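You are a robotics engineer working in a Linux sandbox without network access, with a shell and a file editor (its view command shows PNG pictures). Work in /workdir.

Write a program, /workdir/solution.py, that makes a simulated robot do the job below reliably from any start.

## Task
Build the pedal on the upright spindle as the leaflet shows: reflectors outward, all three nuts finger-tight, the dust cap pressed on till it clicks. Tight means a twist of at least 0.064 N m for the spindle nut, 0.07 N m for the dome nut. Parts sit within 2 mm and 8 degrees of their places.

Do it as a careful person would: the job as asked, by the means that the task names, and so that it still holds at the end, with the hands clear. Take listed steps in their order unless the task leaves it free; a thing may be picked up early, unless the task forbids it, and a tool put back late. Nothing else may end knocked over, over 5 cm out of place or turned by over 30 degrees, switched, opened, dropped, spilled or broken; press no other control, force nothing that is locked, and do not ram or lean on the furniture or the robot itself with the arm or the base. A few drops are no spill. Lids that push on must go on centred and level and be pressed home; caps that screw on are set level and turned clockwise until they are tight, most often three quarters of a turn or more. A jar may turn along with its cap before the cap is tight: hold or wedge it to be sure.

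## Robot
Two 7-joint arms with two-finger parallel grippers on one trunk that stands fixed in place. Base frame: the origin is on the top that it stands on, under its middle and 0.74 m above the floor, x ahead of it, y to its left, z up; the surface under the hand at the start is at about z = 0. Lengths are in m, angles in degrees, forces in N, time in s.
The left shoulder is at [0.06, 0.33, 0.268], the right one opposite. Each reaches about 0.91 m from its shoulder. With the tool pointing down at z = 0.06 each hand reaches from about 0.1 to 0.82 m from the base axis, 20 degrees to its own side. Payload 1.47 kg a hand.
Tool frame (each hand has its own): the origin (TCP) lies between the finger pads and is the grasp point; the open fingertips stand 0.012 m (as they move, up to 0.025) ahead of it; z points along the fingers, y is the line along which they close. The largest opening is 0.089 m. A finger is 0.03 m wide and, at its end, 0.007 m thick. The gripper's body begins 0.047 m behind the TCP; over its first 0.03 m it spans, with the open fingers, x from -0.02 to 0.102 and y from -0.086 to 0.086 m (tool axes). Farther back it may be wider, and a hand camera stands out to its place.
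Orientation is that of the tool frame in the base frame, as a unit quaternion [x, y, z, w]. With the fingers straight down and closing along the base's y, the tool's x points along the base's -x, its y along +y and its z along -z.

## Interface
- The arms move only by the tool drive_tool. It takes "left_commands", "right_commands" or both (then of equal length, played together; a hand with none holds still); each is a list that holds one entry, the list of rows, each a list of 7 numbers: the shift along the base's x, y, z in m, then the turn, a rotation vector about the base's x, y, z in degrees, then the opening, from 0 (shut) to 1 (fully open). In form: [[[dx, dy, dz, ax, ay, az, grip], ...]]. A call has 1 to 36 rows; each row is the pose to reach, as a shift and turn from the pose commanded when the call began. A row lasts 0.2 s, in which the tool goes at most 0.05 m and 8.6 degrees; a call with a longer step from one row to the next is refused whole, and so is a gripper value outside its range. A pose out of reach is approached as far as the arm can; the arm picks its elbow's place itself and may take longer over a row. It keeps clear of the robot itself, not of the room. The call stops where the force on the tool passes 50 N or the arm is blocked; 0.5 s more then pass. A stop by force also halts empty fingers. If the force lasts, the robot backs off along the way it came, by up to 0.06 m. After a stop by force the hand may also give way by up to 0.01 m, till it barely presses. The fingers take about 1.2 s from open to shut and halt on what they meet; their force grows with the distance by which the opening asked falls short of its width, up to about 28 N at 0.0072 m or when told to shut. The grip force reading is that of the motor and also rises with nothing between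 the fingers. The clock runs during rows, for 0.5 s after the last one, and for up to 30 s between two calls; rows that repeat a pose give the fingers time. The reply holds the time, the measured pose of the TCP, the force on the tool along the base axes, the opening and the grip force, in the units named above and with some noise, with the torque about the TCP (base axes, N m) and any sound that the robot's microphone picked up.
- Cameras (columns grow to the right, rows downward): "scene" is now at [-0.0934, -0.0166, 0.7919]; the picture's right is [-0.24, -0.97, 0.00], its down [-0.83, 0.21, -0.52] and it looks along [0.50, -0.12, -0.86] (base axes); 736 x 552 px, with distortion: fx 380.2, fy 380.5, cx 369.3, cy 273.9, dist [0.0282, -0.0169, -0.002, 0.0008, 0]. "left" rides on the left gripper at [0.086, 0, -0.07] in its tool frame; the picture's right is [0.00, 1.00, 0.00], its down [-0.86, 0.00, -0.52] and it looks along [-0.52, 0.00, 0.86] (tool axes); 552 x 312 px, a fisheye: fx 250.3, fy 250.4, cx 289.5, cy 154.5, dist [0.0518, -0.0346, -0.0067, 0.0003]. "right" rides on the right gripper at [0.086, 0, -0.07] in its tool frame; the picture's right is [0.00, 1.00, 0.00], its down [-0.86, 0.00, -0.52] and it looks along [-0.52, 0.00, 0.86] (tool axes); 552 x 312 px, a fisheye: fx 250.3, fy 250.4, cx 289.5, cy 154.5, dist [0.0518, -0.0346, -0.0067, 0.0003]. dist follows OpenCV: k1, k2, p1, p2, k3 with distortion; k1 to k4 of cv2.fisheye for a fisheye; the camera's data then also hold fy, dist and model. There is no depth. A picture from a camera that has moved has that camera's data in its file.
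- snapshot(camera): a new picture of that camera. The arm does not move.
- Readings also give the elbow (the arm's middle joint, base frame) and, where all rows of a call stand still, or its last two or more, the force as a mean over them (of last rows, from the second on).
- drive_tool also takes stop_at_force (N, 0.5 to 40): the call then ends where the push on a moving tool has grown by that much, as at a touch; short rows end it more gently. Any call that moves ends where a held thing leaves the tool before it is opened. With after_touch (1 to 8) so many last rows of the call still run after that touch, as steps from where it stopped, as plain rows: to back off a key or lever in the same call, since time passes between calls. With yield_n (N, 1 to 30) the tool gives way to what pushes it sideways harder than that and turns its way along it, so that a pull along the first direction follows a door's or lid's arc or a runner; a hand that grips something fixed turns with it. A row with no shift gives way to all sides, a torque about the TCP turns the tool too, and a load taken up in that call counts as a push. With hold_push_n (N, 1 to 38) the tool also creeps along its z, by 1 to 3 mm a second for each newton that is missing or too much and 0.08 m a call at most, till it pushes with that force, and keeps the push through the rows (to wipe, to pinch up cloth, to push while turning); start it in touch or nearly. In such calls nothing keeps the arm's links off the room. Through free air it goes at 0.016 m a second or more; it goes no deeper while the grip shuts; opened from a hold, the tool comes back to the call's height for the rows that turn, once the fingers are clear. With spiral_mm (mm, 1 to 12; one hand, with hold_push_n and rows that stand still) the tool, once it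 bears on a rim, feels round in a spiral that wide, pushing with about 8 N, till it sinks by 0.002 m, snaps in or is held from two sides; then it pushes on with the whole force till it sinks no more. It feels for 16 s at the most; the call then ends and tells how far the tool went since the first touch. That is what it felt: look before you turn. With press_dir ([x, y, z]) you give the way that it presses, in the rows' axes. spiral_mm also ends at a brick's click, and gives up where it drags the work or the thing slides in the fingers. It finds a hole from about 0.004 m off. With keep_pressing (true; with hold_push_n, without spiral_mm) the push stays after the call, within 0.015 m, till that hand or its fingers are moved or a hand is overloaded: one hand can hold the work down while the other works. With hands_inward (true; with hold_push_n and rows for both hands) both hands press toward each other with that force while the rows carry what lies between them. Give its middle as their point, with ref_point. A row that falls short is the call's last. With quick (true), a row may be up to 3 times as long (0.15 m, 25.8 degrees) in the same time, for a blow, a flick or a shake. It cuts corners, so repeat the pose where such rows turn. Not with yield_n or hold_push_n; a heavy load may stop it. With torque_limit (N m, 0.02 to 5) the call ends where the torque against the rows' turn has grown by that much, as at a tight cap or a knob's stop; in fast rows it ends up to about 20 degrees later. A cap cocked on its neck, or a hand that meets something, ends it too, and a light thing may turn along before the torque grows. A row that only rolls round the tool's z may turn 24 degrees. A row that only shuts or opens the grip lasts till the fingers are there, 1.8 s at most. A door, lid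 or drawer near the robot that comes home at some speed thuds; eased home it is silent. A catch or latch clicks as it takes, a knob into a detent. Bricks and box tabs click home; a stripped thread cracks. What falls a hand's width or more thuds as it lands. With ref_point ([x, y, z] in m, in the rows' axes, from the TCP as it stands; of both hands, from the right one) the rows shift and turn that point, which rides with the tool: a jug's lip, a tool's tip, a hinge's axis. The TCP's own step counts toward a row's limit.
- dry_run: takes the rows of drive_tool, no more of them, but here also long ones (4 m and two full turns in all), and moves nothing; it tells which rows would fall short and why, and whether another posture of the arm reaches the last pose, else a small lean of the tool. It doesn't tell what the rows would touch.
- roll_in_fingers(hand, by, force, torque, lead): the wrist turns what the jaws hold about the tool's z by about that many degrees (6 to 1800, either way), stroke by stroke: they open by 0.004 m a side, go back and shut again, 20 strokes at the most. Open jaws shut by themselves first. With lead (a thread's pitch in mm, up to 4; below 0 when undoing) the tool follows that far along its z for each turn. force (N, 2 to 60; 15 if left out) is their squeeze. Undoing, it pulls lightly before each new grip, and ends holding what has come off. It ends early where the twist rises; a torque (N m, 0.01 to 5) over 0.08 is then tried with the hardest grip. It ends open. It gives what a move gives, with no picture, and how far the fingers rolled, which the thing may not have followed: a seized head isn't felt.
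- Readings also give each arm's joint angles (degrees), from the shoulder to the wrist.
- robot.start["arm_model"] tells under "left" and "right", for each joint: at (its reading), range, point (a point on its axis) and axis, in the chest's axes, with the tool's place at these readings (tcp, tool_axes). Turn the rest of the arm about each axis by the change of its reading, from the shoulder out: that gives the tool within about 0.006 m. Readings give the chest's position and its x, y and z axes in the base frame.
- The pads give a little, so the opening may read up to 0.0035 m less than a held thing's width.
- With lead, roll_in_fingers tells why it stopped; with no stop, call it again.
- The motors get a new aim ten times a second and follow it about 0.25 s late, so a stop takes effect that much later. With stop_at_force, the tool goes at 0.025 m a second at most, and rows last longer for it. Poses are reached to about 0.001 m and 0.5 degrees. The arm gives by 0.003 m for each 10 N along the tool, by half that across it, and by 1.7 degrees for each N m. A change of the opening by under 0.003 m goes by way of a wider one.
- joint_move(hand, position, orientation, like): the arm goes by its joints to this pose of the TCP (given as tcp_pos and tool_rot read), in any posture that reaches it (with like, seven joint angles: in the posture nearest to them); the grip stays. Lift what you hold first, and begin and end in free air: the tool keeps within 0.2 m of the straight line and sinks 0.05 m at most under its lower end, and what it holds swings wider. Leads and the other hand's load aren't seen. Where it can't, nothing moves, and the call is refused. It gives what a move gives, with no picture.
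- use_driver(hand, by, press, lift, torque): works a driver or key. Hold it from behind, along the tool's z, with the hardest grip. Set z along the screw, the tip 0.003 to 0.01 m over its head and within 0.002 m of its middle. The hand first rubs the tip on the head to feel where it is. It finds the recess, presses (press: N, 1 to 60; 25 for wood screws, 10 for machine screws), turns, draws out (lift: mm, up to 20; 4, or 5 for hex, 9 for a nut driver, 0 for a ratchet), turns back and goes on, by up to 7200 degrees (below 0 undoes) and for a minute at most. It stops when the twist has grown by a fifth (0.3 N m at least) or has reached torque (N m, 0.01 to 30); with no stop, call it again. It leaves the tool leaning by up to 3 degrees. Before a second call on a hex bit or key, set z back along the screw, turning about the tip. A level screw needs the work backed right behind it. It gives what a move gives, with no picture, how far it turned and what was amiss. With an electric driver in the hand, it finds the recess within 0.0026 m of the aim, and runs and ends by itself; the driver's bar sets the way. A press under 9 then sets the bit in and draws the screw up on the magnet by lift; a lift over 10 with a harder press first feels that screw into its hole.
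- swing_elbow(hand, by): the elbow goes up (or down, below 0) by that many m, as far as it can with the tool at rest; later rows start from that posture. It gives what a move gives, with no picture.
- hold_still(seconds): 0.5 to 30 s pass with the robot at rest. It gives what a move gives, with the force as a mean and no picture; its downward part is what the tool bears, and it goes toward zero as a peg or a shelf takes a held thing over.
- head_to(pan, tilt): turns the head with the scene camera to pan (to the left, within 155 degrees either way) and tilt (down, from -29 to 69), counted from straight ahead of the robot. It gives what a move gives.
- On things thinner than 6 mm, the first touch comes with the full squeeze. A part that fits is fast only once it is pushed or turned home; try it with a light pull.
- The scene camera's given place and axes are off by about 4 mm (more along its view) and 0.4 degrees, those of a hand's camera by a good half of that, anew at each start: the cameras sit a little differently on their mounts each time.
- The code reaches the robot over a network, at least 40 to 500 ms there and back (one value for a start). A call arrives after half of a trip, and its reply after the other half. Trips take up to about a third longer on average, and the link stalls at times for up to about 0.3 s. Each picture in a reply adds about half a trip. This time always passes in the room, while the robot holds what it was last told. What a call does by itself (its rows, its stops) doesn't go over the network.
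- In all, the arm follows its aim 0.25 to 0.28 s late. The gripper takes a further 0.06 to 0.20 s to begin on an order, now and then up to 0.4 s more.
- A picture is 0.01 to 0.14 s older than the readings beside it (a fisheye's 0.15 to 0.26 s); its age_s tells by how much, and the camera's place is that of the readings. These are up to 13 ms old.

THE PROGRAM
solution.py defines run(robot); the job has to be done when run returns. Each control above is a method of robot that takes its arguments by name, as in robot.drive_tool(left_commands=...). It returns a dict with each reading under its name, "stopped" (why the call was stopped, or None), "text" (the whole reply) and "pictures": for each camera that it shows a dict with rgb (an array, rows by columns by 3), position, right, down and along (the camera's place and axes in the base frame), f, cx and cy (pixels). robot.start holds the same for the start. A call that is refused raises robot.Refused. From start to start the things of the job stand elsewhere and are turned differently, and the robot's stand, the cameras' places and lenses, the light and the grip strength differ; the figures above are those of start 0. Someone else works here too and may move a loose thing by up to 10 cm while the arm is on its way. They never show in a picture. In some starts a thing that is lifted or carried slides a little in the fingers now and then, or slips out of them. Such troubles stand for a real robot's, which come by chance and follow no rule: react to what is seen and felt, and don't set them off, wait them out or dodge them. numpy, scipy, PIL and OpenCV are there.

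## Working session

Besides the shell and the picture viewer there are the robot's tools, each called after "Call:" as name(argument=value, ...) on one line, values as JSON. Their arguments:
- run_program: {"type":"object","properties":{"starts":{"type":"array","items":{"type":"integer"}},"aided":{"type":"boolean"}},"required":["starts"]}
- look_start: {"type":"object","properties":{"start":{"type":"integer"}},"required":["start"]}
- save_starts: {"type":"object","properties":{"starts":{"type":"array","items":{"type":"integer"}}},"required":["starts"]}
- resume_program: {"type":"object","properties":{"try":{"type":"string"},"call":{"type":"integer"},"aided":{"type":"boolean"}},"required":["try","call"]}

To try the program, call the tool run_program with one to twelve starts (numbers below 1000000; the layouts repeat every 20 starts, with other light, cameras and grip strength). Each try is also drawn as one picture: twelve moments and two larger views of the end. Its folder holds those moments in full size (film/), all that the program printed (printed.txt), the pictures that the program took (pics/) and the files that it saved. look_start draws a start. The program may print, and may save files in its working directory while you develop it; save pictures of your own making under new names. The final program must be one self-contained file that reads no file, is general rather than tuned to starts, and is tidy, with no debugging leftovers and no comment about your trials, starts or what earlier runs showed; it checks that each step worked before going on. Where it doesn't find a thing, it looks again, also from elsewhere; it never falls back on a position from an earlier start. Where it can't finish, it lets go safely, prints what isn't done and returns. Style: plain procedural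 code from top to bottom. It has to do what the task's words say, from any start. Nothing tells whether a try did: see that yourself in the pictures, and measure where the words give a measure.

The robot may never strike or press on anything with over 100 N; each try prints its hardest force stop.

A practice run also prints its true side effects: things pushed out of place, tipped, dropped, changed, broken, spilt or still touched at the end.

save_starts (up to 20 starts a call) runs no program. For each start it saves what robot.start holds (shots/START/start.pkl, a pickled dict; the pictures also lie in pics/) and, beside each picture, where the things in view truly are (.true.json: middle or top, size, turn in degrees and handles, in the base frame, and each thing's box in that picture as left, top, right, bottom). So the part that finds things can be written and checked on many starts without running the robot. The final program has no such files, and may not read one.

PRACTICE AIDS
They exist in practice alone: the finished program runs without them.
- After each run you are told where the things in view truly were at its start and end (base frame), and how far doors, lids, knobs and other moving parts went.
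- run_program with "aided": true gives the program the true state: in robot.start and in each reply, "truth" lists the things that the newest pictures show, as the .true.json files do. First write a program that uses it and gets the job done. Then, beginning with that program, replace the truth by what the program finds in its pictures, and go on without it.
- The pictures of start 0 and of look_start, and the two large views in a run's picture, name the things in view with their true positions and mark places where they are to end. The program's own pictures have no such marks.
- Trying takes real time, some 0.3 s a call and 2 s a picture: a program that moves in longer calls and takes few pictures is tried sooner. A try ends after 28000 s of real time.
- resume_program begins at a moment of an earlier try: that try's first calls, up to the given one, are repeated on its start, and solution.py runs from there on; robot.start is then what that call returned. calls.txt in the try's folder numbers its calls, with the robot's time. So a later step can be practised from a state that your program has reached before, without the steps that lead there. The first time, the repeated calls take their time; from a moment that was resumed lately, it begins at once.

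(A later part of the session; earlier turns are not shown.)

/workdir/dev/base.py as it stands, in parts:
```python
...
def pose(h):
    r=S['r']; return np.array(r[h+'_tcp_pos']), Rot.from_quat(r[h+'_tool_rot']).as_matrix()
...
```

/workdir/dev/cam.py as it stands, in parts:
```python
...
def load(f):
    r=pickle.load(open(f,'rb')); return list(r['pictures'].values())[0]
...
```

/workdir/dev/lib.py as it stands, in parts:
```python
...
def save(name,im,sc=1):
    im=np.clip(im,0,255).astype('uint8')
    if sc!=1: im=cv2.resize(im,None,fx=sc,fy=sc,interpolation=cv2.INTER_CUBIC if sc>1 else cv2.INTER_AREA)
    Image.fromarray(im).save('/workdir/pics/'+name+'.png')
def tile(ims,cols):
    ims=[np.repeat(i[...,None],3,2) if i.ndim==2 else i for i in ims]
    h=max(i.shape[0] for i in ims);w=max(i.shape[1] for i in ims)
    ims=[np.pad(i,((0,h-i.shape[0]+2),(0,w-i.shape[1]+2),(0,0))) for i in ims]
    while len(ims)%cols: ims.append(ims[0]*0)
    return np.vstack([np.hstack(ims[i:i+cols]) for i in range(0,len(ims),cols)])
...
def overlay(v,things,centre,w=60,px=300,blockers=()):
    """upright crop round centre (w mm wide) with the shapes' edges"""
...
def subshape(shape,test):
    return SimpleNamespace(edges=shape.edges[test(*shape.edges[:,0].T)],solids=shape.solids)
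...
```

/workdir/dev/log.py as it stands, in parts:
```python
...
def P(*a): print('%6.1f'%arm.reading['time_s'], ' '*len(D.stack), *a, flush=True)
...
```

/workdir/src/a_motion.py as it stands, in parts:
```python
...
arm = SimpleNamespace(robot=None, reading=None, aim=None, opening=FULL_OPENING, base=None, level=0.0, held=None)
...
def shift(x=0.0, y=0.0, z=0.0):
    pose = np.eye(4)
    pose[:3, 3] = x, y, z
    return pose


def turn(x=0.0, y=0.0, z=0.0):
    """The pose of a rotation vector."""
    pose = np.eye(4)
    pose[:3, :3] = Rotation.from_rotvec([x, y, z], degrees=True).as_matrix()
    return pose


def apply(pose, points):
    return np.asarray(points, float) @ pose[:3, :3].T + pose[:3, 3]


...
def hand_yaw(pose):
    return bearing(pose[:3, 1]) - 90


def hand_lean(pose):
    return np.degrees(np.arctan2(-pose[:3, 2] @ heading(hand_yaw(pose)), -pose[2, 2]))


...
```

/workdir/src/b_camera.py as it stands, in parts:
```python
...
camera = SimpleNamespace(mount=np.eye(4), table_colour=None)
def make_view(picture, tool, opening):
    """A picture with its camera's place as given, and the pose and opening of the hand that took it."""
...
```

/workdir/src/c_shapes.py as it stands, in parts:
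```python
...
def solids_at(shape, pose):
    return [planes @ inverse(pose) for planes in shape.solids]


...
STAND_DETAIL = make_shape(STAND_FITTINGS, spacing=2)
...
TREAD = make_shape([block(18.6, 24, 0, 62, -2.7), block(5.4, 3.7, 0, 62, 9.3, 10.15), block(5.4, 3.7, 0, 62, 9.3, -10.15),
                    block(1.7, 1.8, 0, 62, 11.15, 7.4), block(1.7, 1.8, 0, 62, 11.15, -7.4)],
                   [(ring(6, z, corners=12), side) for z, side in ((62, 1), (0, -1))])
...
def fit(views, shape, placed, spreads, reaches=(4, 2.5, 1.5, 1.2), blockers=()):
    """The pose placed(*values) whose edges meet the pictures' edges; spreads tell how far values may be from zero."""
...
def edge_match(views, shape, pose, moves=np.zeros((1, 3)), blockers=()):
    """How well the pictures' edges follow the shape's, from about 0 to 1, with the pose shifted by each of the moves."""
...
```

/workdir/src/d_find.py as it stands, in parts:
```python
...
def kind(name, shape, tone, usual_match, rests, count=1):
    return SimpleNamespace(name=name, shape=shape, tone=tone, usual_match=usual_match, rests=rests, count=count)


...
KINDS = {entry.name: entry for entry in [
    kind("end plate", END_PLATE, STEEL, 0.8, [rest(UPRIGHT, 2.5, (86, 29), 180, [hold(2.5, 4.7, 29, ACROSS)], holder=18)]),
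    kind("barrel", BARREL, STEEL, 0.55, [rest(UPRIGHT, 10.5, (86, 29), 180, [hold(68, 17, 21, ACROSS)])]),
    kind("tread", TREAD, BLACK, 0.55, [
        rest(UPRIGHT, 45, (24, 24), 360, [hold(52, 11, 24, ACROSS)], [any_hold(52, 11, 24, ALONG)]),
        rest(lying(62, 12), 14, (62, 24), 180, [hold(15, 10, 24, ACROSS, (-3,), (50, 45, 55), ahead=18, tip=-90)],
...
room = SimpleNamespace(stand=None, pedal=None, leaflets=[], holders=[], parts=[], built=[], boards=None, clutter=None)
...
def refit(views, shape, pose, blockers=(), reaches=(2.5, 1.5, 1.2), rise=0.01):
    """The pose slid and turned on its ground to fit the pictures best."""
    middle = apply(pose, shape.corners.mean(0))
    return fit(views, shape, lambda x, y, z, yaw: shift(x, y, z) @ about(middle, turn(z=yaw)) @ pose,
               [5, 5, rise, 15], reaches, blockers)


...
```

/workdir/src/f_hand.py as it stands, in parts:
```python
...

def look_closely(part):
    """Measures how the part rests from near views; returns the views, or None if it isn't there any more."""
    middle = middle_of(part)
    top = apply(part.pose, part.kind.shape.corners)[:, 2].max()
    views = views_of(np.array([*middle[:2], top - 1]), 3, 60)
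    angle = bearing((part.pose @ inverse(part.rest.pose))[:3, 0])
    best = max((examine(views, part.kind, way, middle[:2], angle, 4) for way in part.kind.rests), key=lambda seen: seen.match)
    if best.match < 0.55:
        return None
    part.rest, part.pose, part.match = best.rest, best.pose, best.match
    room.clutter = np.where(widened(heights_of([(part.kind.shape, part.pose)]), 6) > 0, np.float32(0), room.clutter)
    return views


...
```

```bash
cd /workdir; grep -n "" runs/017_start0/calls.txt | sed -n '335,352p' | cut -c1-260; ls runs/017_start0 | head -8; cat >> dev/lib.py <<'E'
def mkpart(d):
    k=KINDS[d['kind']]; return SimpleNamespace(**{**d,'kind':k,'rest':k.rests[d['rest']]})
def loadview(run,n):
    d=pickle.load(open(glob.glob(f'/workdir/runs/{run}/view{n:03d}.pkl')[0],'rb'))
    camera.mount,camera.table_colour,arm.level=d['mount'],d['table'],d['level']; arm.base=np.array([60.,-330,0])
    room.stand,room.pedal,room.leaflets=d['stand'],d['pedal'],d['leaflets']
    room.parts=[mkpart(p) for p in d['parts']]; room.built=[mkpart(p) for p in d['built']]; arm.held=mkpart(d['held']) if d['held'] else None
    v=make_view(d['pic'],d['tool'],d['gap']); v.d=d
    return v
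np.set_printoptions(linewidth=220,suppress=True,precision=2)
E
cd dev; cat > t17.py <<'E'
exec(open('/workdir/dev/lib.py').read())
ims=[]
for run,ns in (('017_start0',(25,26,34,41,42,49,50,58)),('017_start4',(58,59))):
  for n in ns:
    v=loadview(run,n); h=arm.held; P=v.tool@h.in_hand
    c=P[:3,3]; w=40 if h.kind.name!='barrel' else 100
    ims+=[overlay(v,[],c,w,240),overlay(v,[(h.kind.shape,P),(STAND_DETAIL,room.stand)],c,w,240)]
save('m',tile(ims,6))
E
python3 t17.py
```

```text
335:335 513.7 s drive_tool
336:336 514.5 s drive_tool
337:337 514.6 s snapshot
338:338 514.8 s dry_run
339:339 517.4 s drive_tool
340:340 518.2 s drive_tool
341:341 518.3 s snapshot
342:342 519.0 s dry_run
343:343 520.3 s drive_tool
344:344 523.0 s drive_tool
345:345 523.8 s drive_tool
346:346 523.8 s snapshot
347:347 524.8 s drive_tool
348:348 526.8 s drive_tool
349:349 527.6 s drive_tool
350:350 529.0 s drive_tool
351:351 530.2 s drive_tool
352:352 531.0 s drive_tool
calls.txt
film
film.png
maps.pkl
pics
printed.txt
solution.py
v
```

View /workdir/pics/m.png

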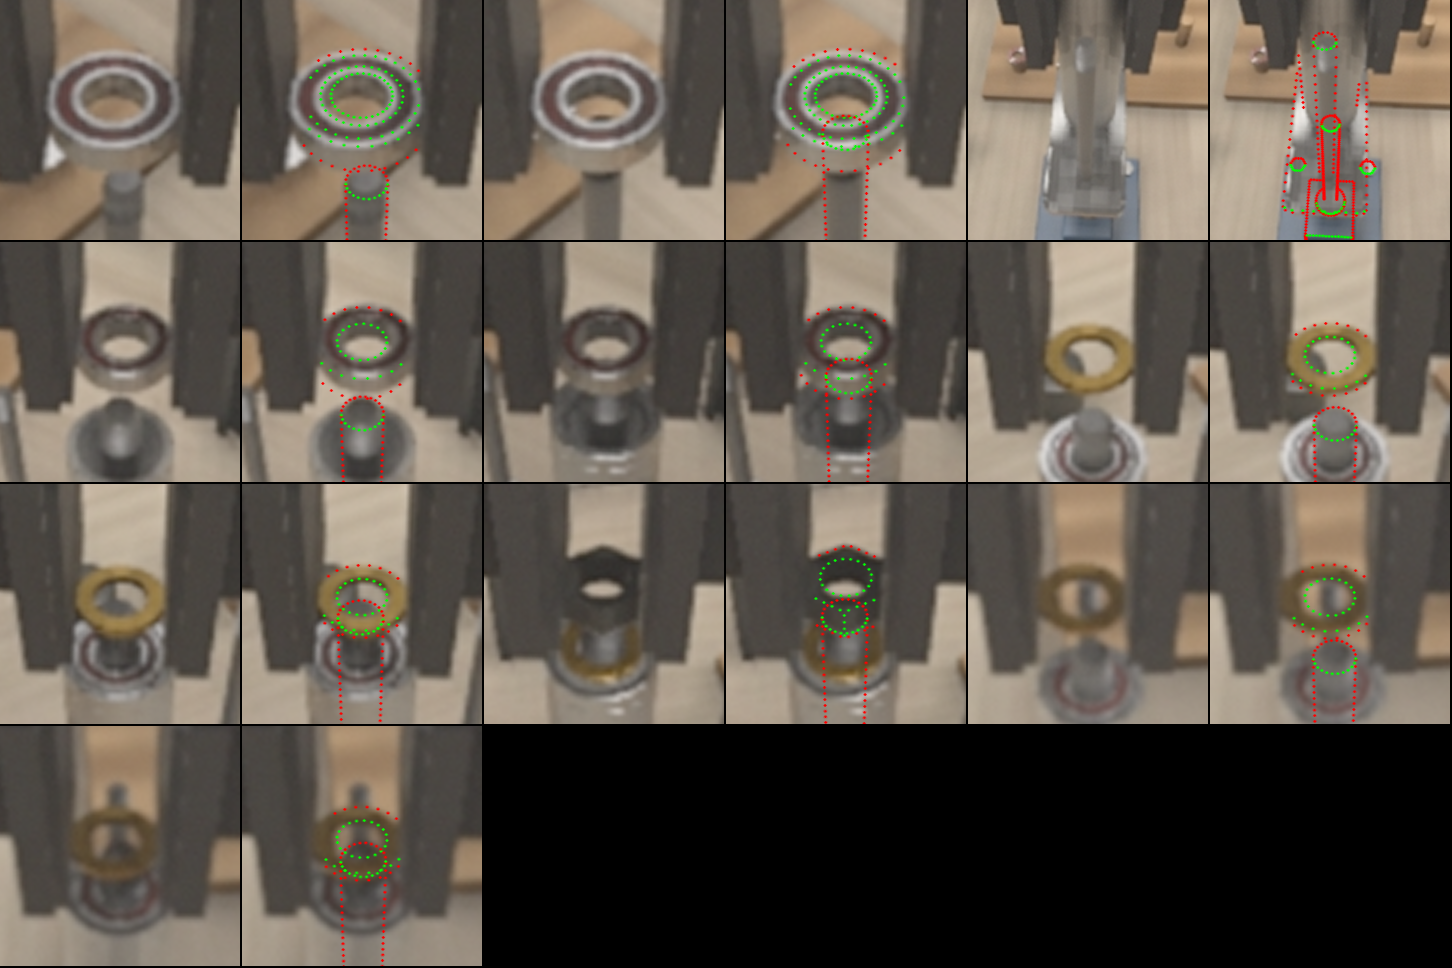

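```bash
cd /workdir/dev; cat > t18.py <<'E'
exec(open('/workdir/dev/lib.py').read())
def off(v,shape,P,bl=()):
    R=v.tool[:3,:3]; out=[0]
    def placed(a,b): out[0]=np.array([a,b]); return shift(*(R@[a,b,0]))@P
    Q=fit([v],shape,placed,[3,3],(3,2,1.5,1.2),bl); return out[0],round(float(edge_match([v],shape,Q,blockers=bl)[0]),2)
TIP=subshape(STAND_DETAIL,lambda x,y,z:z>112)
for run in sys.argv[1:]:
  print(run)
  for n in range(15,66):
    if not glob.glob(f'/workdir/runs/{run}/view{n:03d}.pkl'): break
    v=loadview(run,n); h=arm.held; st=v.d['stack']
    if h and h.kind.name!='tread':
        P=v.tool@h.in_hand; print(n,'held',h.kind.name,*off(v,h.kind.shape,P),'spindle',*off(v,TIP,room.stand,solids_at(h.kind.shape,P)))
    elif 'look_closely' in st or 'pick' in st:
        # final pose: from the pick view
        k=n
        while 'pick' not in pickle.load(open(glob.glob(f'/workdir/runs/{run}/view{k:03d}.pkl')[0],'rb'))['stack']: k+=1
        parts=pickle.load(open(glob.glob(f'/workdir/runs/{run}/view{k:03d}.pkl')[0],'rb'))['parts']
        p=min(map(mkpart,parts),key=lambda p:np.linalg.norm(p.pose[:2,3]-v.tool[:2,3]))
        print(n,'   ',p.kind.name,'yaw %d lean %d z %d'%(hand_yaw(v.tool),hand_lean(v.tool),v.tool[2,3]),*off(v,p.kind.shape,p.pose))
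E
python3 t18.py 017_start0 017_start4; grep mount ../runs/017_start4/printed.txt
```

```text
017_start0
21     large bearing yaw 19 lean 0 z 86 [0.1  0.22] 0.61
22     large bearing yaw -40 lean 0 z 87 [ 0.01 -0.15] 0.62
23     large bearing yaw -100 lean 0 z 87 [-0.01  0.26] 0.62
24     large bearing yaw -104 lean 0 z 63 [-0.25  0.49] 0.65
25 held large bearing [0.38 0.99] 0.62 spindle [0.99 0.29] 0.45
26 held large bearing [0.37 0.79] 0.65 spindle [-0.61  0.38] 0.3
29     barrel yaw -80 lean 0 z 153 [-0.12 -0.11] 0.62
30     barrel yaw -20 lean 0 z 152 [0.25 0.26] 0.6
31     barrel yaw -140 lean 0 z 164 [-0.17  0.13] 0.71
32     barrel yaw -269 lean 0 z 130 [0.9  0.24] 0.57
33 held barrel [ 0.72 -0.46] 0.43 spindle [0. 0.] 0.0
34 held barrel [ 0.69 -0.63] 0.42 spindle [0. 0.] 0.0
37     small bearing yaw -200 lean 0 z 88 [0.16 0.07] 0.42
38     small bearing yaw -260 lean 0 z 86 [ 0.2  -0.06] 0.38
39     small bearing yaw 40 lean 0 z 85 [-0.07  0.11] 0.38
40     small bearing yaw 40 lean 0 z 64 [-0.46  0.09] 0.37
41 held small bearing [-0.75 -0.81] 0.31 spindle [ 0.1  -0.11] 0.23
42 held small bearing [-0.54 -0.38] 0.28 spindle [ 0.98 -0.02] 0.15
45     washer yaw -239 lean 0 z 83 [ 0.17 -0.02] 0.6
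46     washer yaw 60 lean 0 z 83 [-0.53  0.14] 0.5
47     washer yaw -179 lean 0 z 91 [0.39 0.1 ] 0.72
48     washer yaw -192 lean 0 z 64 [ 0.1  -0.26] 0.69
49 held washer [-0.11 -0.05] 0.56 spindle [0.18 0.05] 0.22
50 held washer [-0.14  0.09] 0.54 spindle [ 3.92 -0.11] -0.01
53     spindle nut yaw -139 lean 0 z 87 [-0.26  0.02] 0.59
54     spindle nut yaw -80 lean 0 z 86 [0.04 0.04] 0.59
55     spindle nut yaw -20 lean 0 z 87 [-0.01  0.07] 0.58
56     spindle nut yaw -3 lean 0 z 64 [-0.23  0.14] 0.53
57 held spindle nut [-0.28  0.19] 0.32 spindle [-0.29  0.11] 0.29
58 held spindle nut [-0.38  0.21] 0.19 spindle [-0.04 -0.09] 0.07
61     tread yaw -260 lean 0 z 121 [-0.16 -0.02] 0.57
62     tread yaw -200 lean 0 z 121 [-0.07 -0.01] 0.74
63     tread yaw -140 lean 0 z 121 [-0.11  0.11] 0.59
64     tread yaw -200 lean 0 z 98 [0.1  0.15] 0.67
017_start4
21     barrel yaw -19 lean 0 z 142 [0.04 0.15] 0.57
22     barrel yaw -80 lean 0 z 142 [0.05 0.01] 0.56
23     barrel yaw -139 lean 0 z 142 [-0.31  0.05] 0.65
24     barrel yaw -91 lean 30 z 125 [-0.22 -0.03] 0.52
30     large bearing yaw -239 lean 0 z 86 [-0.06  0.06] 0.55
31     large bearing yaw -179 lean 0 z 86 [-0.27 -0.11] 0.59
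32     large bearing yaw -120 lean 0 z 86 [0.06 0.31] 0.62
33     large bearing yaw -119 lean 0 z 65 [0.18 0.07] 0.63
34 held large bearing [-0.43  0.61] 0.6 spindle [-2.53 -0.01] 0.53
35 held large bearing [0.1  0.46] 0.6 spindle [-0.49 -0.06] 0.39
38     barrel yaw -119 lean 0 z 141 [-0.14  0.09] 0.57
39     barrel yaw -60 lean 0 z 142 [ 0.03 -0.13] 0.56
40     barrel yaw 0 lean 0 z 142 [-0.02  0.18] 0.57
41     barrel yaw -120 lean 0 z 120 [-0.15  0.11] 0.55
42 held barrel [-0.39  0.84] 0.47 spindle [0. 0.] 0.0
43 held barrel [-0.18  0.82] 0.45 spindle [0. 0.] 0.0
46     small bearing yaw 0 lean 0 z 84 [0.05 0.43] 0.4
47     small bearing yaw -60 lean 0 z 85 [0.16 0.17] 0.43
48     small bearing yaw -119 lean 0 z 85 [-0.39  0.01] 0.46
49     small bearing yaw -115 lean 0 z 63 [-0.17  0.12] 0.39
50 held small bearing [-0.03  0.47] 0.36 spindle [-1.1 -1.5] 0.05
51 held small bearing [-0.51  0.55] 0.32 spindle [ 0.68 -1.47] 0.07
54     washer yaw -180 lean 0 z 80 [ 0.14 -0.31] 0.72
55     washer yaw -119 lean 0 z 82 [-0.05 -0.28] 0.65
56     washer yaw -60 lean 0 z 82 [-0.16  0.08] 0.57
57     washer yaw -62 lean 0 z 64 [-0.24  0.26] 0.54
58 held washer [-0.21  1.27] 0.41 spindle [-0.63  0.11] 0.19
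59 held washer [-0.05  0.93] 0.38 spindle [ 0.44 -0.39] 0.02
 105.9  mount [-0.6  0.1 -4.9] level 0.02 stand [ 348.9 -179.9    0. ] leaflets 3 real 159
```

```bash
cd /workdir; grep -rho "right[_ ][a-z_ ]*mean[a-z_ ]*" runs/0*/printed.txt dev/*.py | sort | uniq -c | head -3; grep -n "mean" dev/*.py | grep -v "\.mean(" | head -5 | cut -c1-200; cd dev; cat > t17.py <<'E'
exec(open('/workdir/dev/lib.py').read())
ims=[]
V=[loadview('017_start0',n) for n in (61,62,63,64)]
p=min(room.parts,key=lambda p:np.linalg.norm(p.pose[:2,3]-V[-1].tool[:2,3]))
P=refit(V,TREAD,p.pose); c=apply(P,[0,0,58])
for v in V: ims+=[overlay(v,[],c,44,300),overlay(v,[(TREAD,P)],c,44,300)]
print([round(float(edge_match(V[:3],TREAD,P@turn(z=a))[0]),2) for a in (0,90,180,270)])
for n in (27,35,43,51,59,60):
    v=loadview('017_start0',n); b=room.built[-1]; Q=room.pedal@b.seat; c=apply(Q,[0,0,b.kind.shape.corners[:,2].max()])
    ims+=[overlay(v,[],c,44,300),overlay(v,[(b.kind.shape,Q)],c,44,300)]
save('m',tile(ims,4),0.8)
E
python3 t17.py
```

```text
      3 right_mean force
dev/base.py:17:    print(tag,'t',r['time_s'],np.round(np.array(r[h+'_tcp_pos'])*1000,1),'F',r.get(h+'_mean force',r[h+'_ft_force']),'T',r[h+'_wrist_torque'],'o',r[h+'_opening'],r[h+'_gripper_force'],(
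[0.65, 0.48, 0.36, 0.46]
```

View /workdir/pics/m.png

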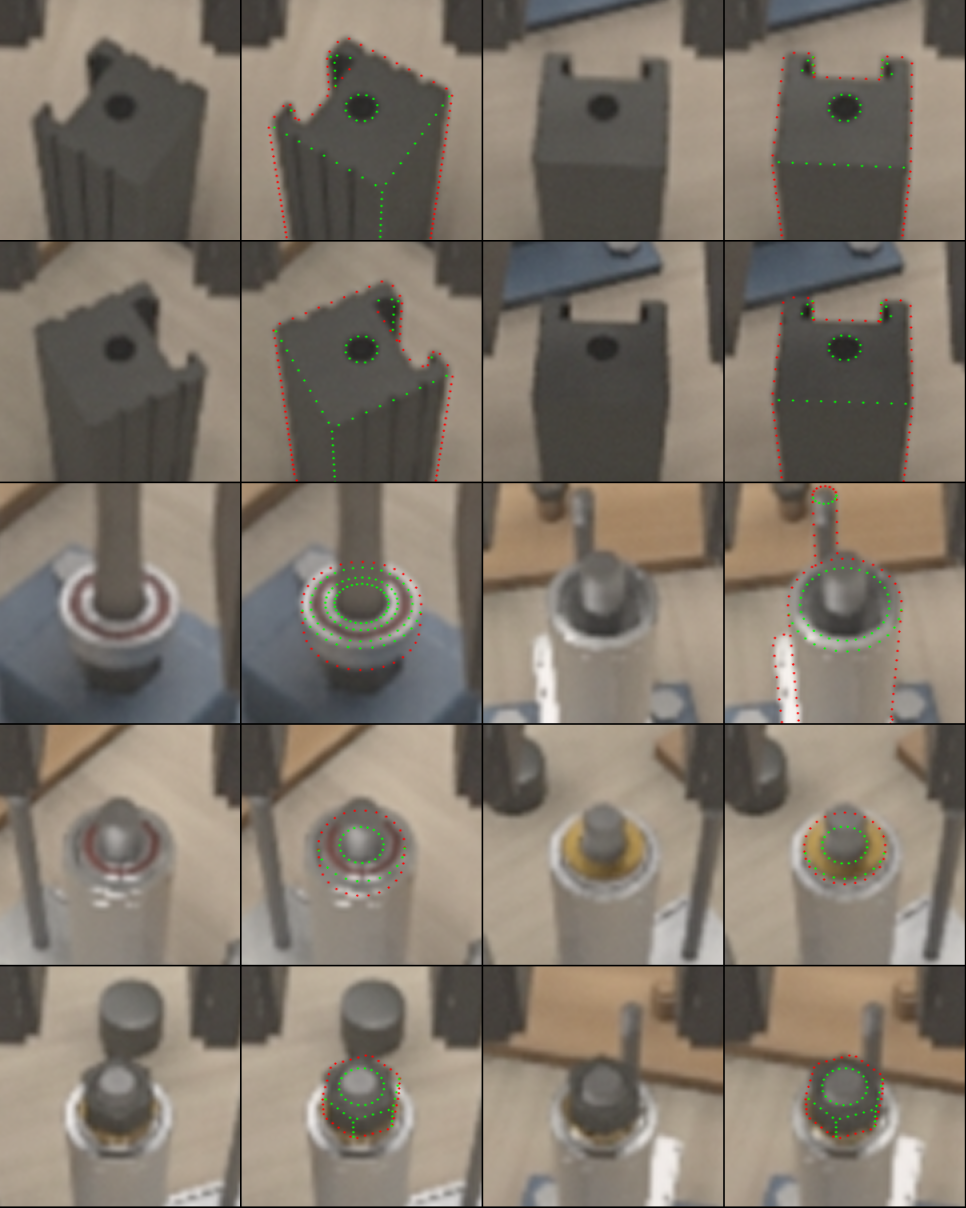

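```bash
cd /workdir; wc -l src/*.py; cat dev/mk.sh; cat src/a_motion.py src/b_camera.py
```

```text
  202 src/a_motion.py
  151 src/b_camera.py
  191 src/c_shapes.py
  306 src/d_find.py
  231 src/e_room.py
  185 src/f_hand.py
  209 src/g_build.py
 1475 total
#!/bin/bash
# mk.sh [extra files...]  -> solution.py
cd /workdir; cat src/*.py "$@" > solution.py; python3 -c "import solution" && wc -l solution.py; rm -rf __pycache__
"""Builds the block pedal on its spindle with the right hand and that hand's camera.

Lengths are in mm and angles in degrees; they are converted where the robot is called.
A pose is a 4 x 4 matrix in the base frame.
"""
from functools import lru_cache
from itertools import product
from types import SimpleNamespace

import cv2
import numpy as np
from scipy import ndimage
from scipy.optimize import least_squares
from scipy.spatial import ConvexHull
from scipy.spatial.transform import Rotation

FULL_OPENING = 89.0
ROW_SHIFT, ROW_TURN, ROW_ROLL, MAX_ROWS = 45.0, 8.3, 22.0, 36
UP = np.array([0.0, 0.0, 1.0])

FELL_SHORT = "the hand fell short"

# aim and opening are what the hand was last told; level is the table's height in the robot's readings.
arm = SimpleNamespace(robot=None, reading=None, aim=None, opening=FULL_OPENING, base=None, level=0.0, held=None)


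class Trouble(Exception):
    """A step did not work."""


# ---------------------------------------------------------------- poses

def shift(x=0.0, y=0.0, z=0.0):
    pose = np.eye(4)
    pose[:3, 3] = x, y, z
    return pose


def turn(x=0.0, y=0.0, z=0.0):
    """The pose of a rotation vector."""
    pose = np.eye(4)
    pose[:3, :3] = Rotation.from_rotvec([x, y, z], degrees=True).as_matrix()
    return pose


def apply(pose, points):
    return np.asarray(points, float) @ pose[:3, :3].T + pose[:3, 3]


def inverse(pose):
    return np.linalg.inv(pose)


def wrap(angle, period=360.0):
    return (angle + period / 2) % period - period / 2


def bearing(vector):
    return np.degrees(np.arctan2(vector[1], vector[0]))


def heading(angle):
    return np.array([np.cos(np.radians(angle)), np.sin(np.radians(angle)), 0.0])


def turn_between(start, end):
    return Rotation.from_matrix(end[:3, :3] @ start[:3, :3].T).as_rotvec(degrees=True)


def hand_pose(point, yaw, lean=0.0):
    """Fingers down with the camera looking along yaw; a lean points the fingers against that way."""
    return shift(*point) @ turn(z=yaw) @ turn(y=180 + lean)


def hand_yaw(pose):
    return bearing(pose[:3, 1]) - 90


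def hand_lean(pose):
    return np.degrees(np.arctan2(-pose[:3, 2] @ heading(hand_yaw(pose)), -pose[2, 2]))


def about(point, move):
    """The move made about a point instead of the origin."""
    return shift(*point) @ move @ shift(*-np.asarray(point, float))


# ---------------------------------------------------------------- moving the hand

def measured(hand="right"):
    pose = shift(*np.array(arm.reading[hand + "_tcp_pos"]) * 1000 - UP * arm.level)
    pose[:3, :3] = Rotation.from_quat(arm.reading[hand + "_tool_rot"]).as_matrix()
    return pose


def gap():
    return arm.reading["right_opening"] * 1000


def between(start, end, step=ROW_SHIFT, angle=ROW_TURN):
    """Poses along the straight way from start to end."""
    way, spin = end[:3, 3] - start[:3, 3], turn_between(start, end)
    count = int(max(1, np.ceil(np.linalg.norm(way) / step), np.ceil(np.linalg.norm(spin) / angle)))
    poses = []
    for part in np.arange(1, count + 1) / count:
        pose = turn(*spin * part) @ start
        pose[:3, 3] = start[:3, 3] + way * part
        poses.append(pose)
    return poses


def rows_for(start, poses, openings):
    return [[*map(float, (pose[:3, 3] - start[:3, 3]) / 1000), *map(float, turn_between(start, pose)),
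             float(np.clip(opening / FULL_OPENING, 0, 1))] for pose, opening in zip(poses, openings)]


def drive(poses, openings=None, **options):
    """Plays the poses, one a row; returns why it stopped, or None."""
    openings = [arm.opening] * len(poses) if openings is None else openings
    first = 0
    while first < len(poses):
        last = first + 1
        while (last < min(len(poses), first + MAX_ROWS)
               and np.linalg.norm(turn_between(arm.aim, poses[last])) < 170):
            last += 1
        rows = rows_for(arm.aim, poses[first:last], openings[first:last])
        arm.reading = arm.robot.drive_tool(right_commands=[rows], **options)
        arm.aim, arm.opening, first = poses[last - 1], openings[last - 1], last
        now = measured()
        astray = (np.linalg.norm(now[:3, 3] - arm.aim[:3, 3]) > 6
                  or np.linalg.norm(turn_between(now, arm.aim)) > 3)
        if arm.reading["stopped"] or astray or "hold_push_n" in options:
            arm.aim = now
        if arm.reading["stopped"]:
            return arm.reading["stopped"]
        if astray and "hold_push_n" not in options:
            return FELL_SHORT
    return None


def go(pose, step=ROW_SHIFT, **options):
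    """Straight to the pose, through what should be free air."""
    stop = drive(between(arm.aim, pose, step), **options)
    if stop:
        raise Trouble(stop)


def rise(height, step=ROW_SHIFT):
    go(shift(z=height) @ arm.aim, step)


def set_opening(opening):
    return drive([arm.aim], [opening])


def settle(goal, point=(0, 0, 25), tolerance=0.3):
    """Goes to the goal and corrects the aim until a point of the tool frame is truly where the goal has it."""
    go(goal, 20)
    for _ in range(6):
        now = measured()
        miss = apply(goal, point) - apply(now, point)
        if np.hypot(*miss[:2]) < tolerance and abs(miss[2]) < 2 * tolerance:
            break
        go(shift(*0.6 * miss) @ about(apply(now, point), turn(*0.5 * turn_between(now, goal))) @ arm.aim)


def feel_down(depth, force=4.0, step=4.0):
    """Lowers the hand by at most that depth; tells whether it touched something."""
    stop = drive(between(arm.aim, shift(z=-depth) @ arm.aim, step), stop_at_force=force)
    if stop and "left the tool" in stop:
        raise Trouble(stop)
    return stop is not None


def press(force, rows=5, **options):
    """Pushes along the fingers with that force, as far as it goes."""
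    return drive([arm.aim] * rows, hold_push_n=force, **options)


def wrist_roll_at(pose):
    """The last joint's reading to be expected there, within half a turn of its middle."""
    now = measured()
    swing = wrap(bearing(pose[:3, 3] - arm.base) - bearing(now[:3, 3] - arm.base))
    return wrap(arm.reading["right_joint angles"][6] + swing - hand_yaw(pose) + hand_yaw(now))


def way_across(start, end):
    """Poses from start to end that keep off the arm's own base and within the wrist's range."""
    ends = [pose[:3, 3] - arm.base for pose in (start, end)]
    swing = wrap(bearing(ends[1]) - bearing(ends[0]))
    spin = swing - wrist_roll_at(end) + wrist_roll_at(start)
    leans = hand_lean(start), hand_lean(end)
    radii = [np.hypot(*point[:2]) for point in ends]
    length = np.linalg.norm([np.radians(swing) * max(radii), radii[1] - radii[0], ends[1][2] - ends[0][2]])
    count = int(max(1, np.ceil(length / 40), np.ceil(np.hypot(spin, leans[1] - leans[0]) / 8)))
    poses = []
    for part in np.arange(1, count) / count:
        point = heading(bearing(ends[0]) + swing * part) * (radii[0] + (radii[1] - radii[0]) * part)
        point[2] = ends[0][2] + (ends[1][2] - ends[0][2]) * part
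        poses.append(hand_pose(arm.base + point, hand_yaw(start) + spin * part,
                               leans[0] + (leans[1] - leans[0]) * part))
    return poses + between(poses[-1] if poses else start, end)


# ---------------------------------------------------------------- the hand's shape

def tip_length(opening):
    """How far the fingertips stand ahead of the TCP."""
    return 25.0 - 13.0 * (max(opening - 12.0, 0.0) / 77.0) ** 2.2


def hand_boxes(opening):
    """Boxes (x range, y range, z range) round the fingers, knuckles, body, camera and wrist, in the tool frame."""
    half, tip = opening / 2, tip_length(opening)
    boxes = []
    for side in (-1, 1):
        boxes += [((-16, 16), (side * half, side * (half + 7)), (tip - 40, tip)),
                  ((-8, 8), (side * half, side * (half + 14)), (tip - 40, tip - 13)),
                  ((-18, 18), (side * half, side * (half + 26)), (tip - 52, tip - 34)),
                  ((-18, 18), (side * half, side * (half * 0.65 + 58)), (-60, tip - 52))]
    return boxes + [((-38, 38), (-52, 52), (-150, -47)), ((38, 102), (-22, 22), (-110, -55)),
                    ((-62, -38), (-30, 30), (-130, -85)), ((-55, 55), (-55, 55), (-300, -150))]


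def box_points(box, step):
    """Points on a box's faces."""
    axes = [np.linspace(low, high, int(abs(high - low) / step) + 2) for low, high in box]
    points = np.stack(np.meshgrid(*axes), -1).reshape(-1, 3)
    return points[np.isclose(points[..., None], box).any((1, 2))]


@lru_cache
def hand_points(opening):
    """Points all over the hand; those behind the fingers stand out a little, to be safe."""
    boxes = hand_boxes(opening)
    fingers = [box_points(box, 4) for box in boxes if box[2][1] > -5]
    return np.vstack(fingers + [box_points(box, 8) + 4 * UP for box in boxes if box[2][1] <= -5])


# ---------------------------------------------------------------- the hand's camera

camera = SimpleNamespace(mount=np.eye(4), table_colour=None)


def make_view(picture, tool, opening):
    """A picture with its camera's place as given, and the pose and opening of the hand that took it."""
    pose = shift(*np.array(picture["position"]) * 1000 - UP * arm.level)
    axes = np.array([picture["right"], picture["down"], picture["along"]]).T
    pose[:3, :3] = Rotation.from_matrix(axes).as_matrix()
    rgb = picture["rgb"].astype(np.float32)
    view = SimpleNamespace(rgb=rgb, pose=pose, tool=tool, opening=opening, dist=picture["dist"],
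                           focal=np.array([picture["f"], picture["fy"]]),
                           centre=np.array([picture["cx"], picture["cy"]]))
    develop(view)
    return view


def develop(view):
    view.open_sight = open_sight(view)
    view.colour = colour_against_table(view)
    view.light = light_and_tint(view)
    view.grain = edge_directions(view)


def look():
    """A view from where the hand is, once it has come to rest."""
    drive([arm.aim])
    return make_view(arm.robot.snapshot(camera="right")["pictures"]["right"], measured(), gap())


def eye(view):
    return (view.pose @ camera.mount)[:3, 3]


def project(view, points):
    """Where points of the base frame appear in the fisheye picture."""
    pose = view.pose @ camera.mount
    local = (points - pose[:3, 3]) @ pose[:3, :3]
    off_axis = np.maximum(np.hypot(local[..., 0], local[..., 1]), 1e-9)
    angle = np.minimum(np.arctan2(off_axis, local[..., 2]), 1.3)
    k, square = view.dist, angle * angle
    radius = angle * (1 + square * (k[0] + square * (k[1] + square * (k[2] + square * k[3]))))
    return local[..., :2] * (radius / off_axis)[..., None] * view.focal + view.centre


def sample(image, pixels, method=cv2.INTER_LINEAR):
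    """The image's values at an array of pixels of any shape; zero outside of it."""
    flat = pixels.reshape(-1, 2).astype(np.float32)
    padded = np.pad(flat, ((0, 1024 - len(flat) % 1024), (0, 0))).reshape(-1, 1024, 2)
    values = cv2.remap(image, padded, None, method).reshape(-1, *image.shape[2:])
    return values[:len(flat)].reshape(*pixels.shape[:-1], *image.shape[2:])


def open_sight(view):
    """1 for the pixels that show the room, 0 for the lens's rim and the fingers."""
    mask = np.zeros(view.rgb.shape[:2], np.uint8)
    cv2.circle(mask, tuple(map(int, view.centre)), int(view.focal[0] * 1.06), 1, -1)
    mask[:2] = mask[-2:] = mask[:, :2] = mask[:, -2:] = 0
    fingers = np.zeros_like(mask)
    for box in hand_boxes(view.opening)[:8]:
        outline = cv2.convexHull(np.round(project(view, apply(view.tool, box_points(box, 12)))).astype(np.int32))
        cv2.fillConvexPoly(fingers, outline, 1)
    margin = 3 if camera.mount[:3, 3].any() else 17
    return (mask * (1 - cv2.dilate(fingers, np.ones((margin, margin), np.uint8)))).astype(np.float32)


def colour_against_table(view):
    """Lightness, warmth and greenness of each pixel, as logarithms that are zero on the bare table."""
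    red, green, blue = np.log(cv2.GaussianBlur(view.rgb, (0, 0), 0.6) + 4).transpose(2, 0, 1)
    colour = np.stack([green, red - blue, green - (red + blue) / 2], -1)
    lit = colour[(view.open_sight > 0) & (green > 4.3)]
    if camera.table_colour is None:
        return colour
    table = lit[np.abs(lit[:, 1] - camera.table_colour[1]) < 0.05]
    lightness = np.median(table[:, 0]) if len(table) > 5000 else camera.table_colour[0]
    return colour - np.float32([lightness, *camera.table_colour[1:]])


def learn_table_colour(views):
    """The commonest colour at table height is the table's."""
    spots = plane((100, -600), (450, 100), 5, 0)
    seen = np.vstack([sample(view.colour, project(view, spots))[sample(view.open_sight, project(view, spots)) > 0.99]
                      for view in views])
    counts, edges = np.histogram(seen[:, 1], np.arange(-0.5, 1.5, 0.02))
    commonest = edges[np.argmax(ndimage.gaussian_filter1d(counts, 1))] + 0.01
    camera.table_colour = np.median(seen[np.abs(seen[:, 1] - commonest) < 0.05], axis=0)
    for view in views:
        develop(view)


def light_and_tint(view):
    """Linear brightness, and two tints that are zero on the table whether it is lit or shaded."""
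    red, green, blue = ((view.rgb / 150) ** 2.2).transpose(2, 0, 1)
    warmth = 0.25 if camera.table_colour is None else camera.table_colour[1]
    red, blue = red * np.exp(-1.1 * warmth), blue * np.exp(1.1 * warmth)
    channels = [(red + 2 * green + blue) / 4, 1.3 * (red - blue), green - (red + blue) / 2]
    return cv2.GaussianBlur(np.stack(channels, -1).astype(np.float32), (0, 0), 0.5)


def edge_directions(view):
    """The direction of the edge at each pixel as a doubled angle, of length 1 on a clear edge."""
    smooth = cv2.GaussianBlur(view.light, (0, 0), 0.6)
    gain = 68 / (smooth[..., :1] + 0.02) ** 0.55
    across, down = (cv2.Sobel(smooth, cv2.CV_32F, *order) / 8 * gain for order in ((1, 0), (0, 1)))
    doubled = np.stack([(across ** 2 - down ** 2).sum(-1), (2 * across * down).sum(-1)], -1)
    strength = (across ** 2 + down ** 2).sum(-1, keepdims=True)
    rivals = cv2.GaussianBlur(strength, (0, 0), 1.5)[..., None]
    return 1.5 * doubled / (strength + rivals + 12) * view.open_sight[..., None]


def plane(low, high, step, z):
    xs, ys = np.arange(low[0], high[0], step), np.arange(low[1], high[1], step)
    return np.stack(np.broadcast_arrays(xs[:, None], ys[None, :], float(z)), -1)
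```

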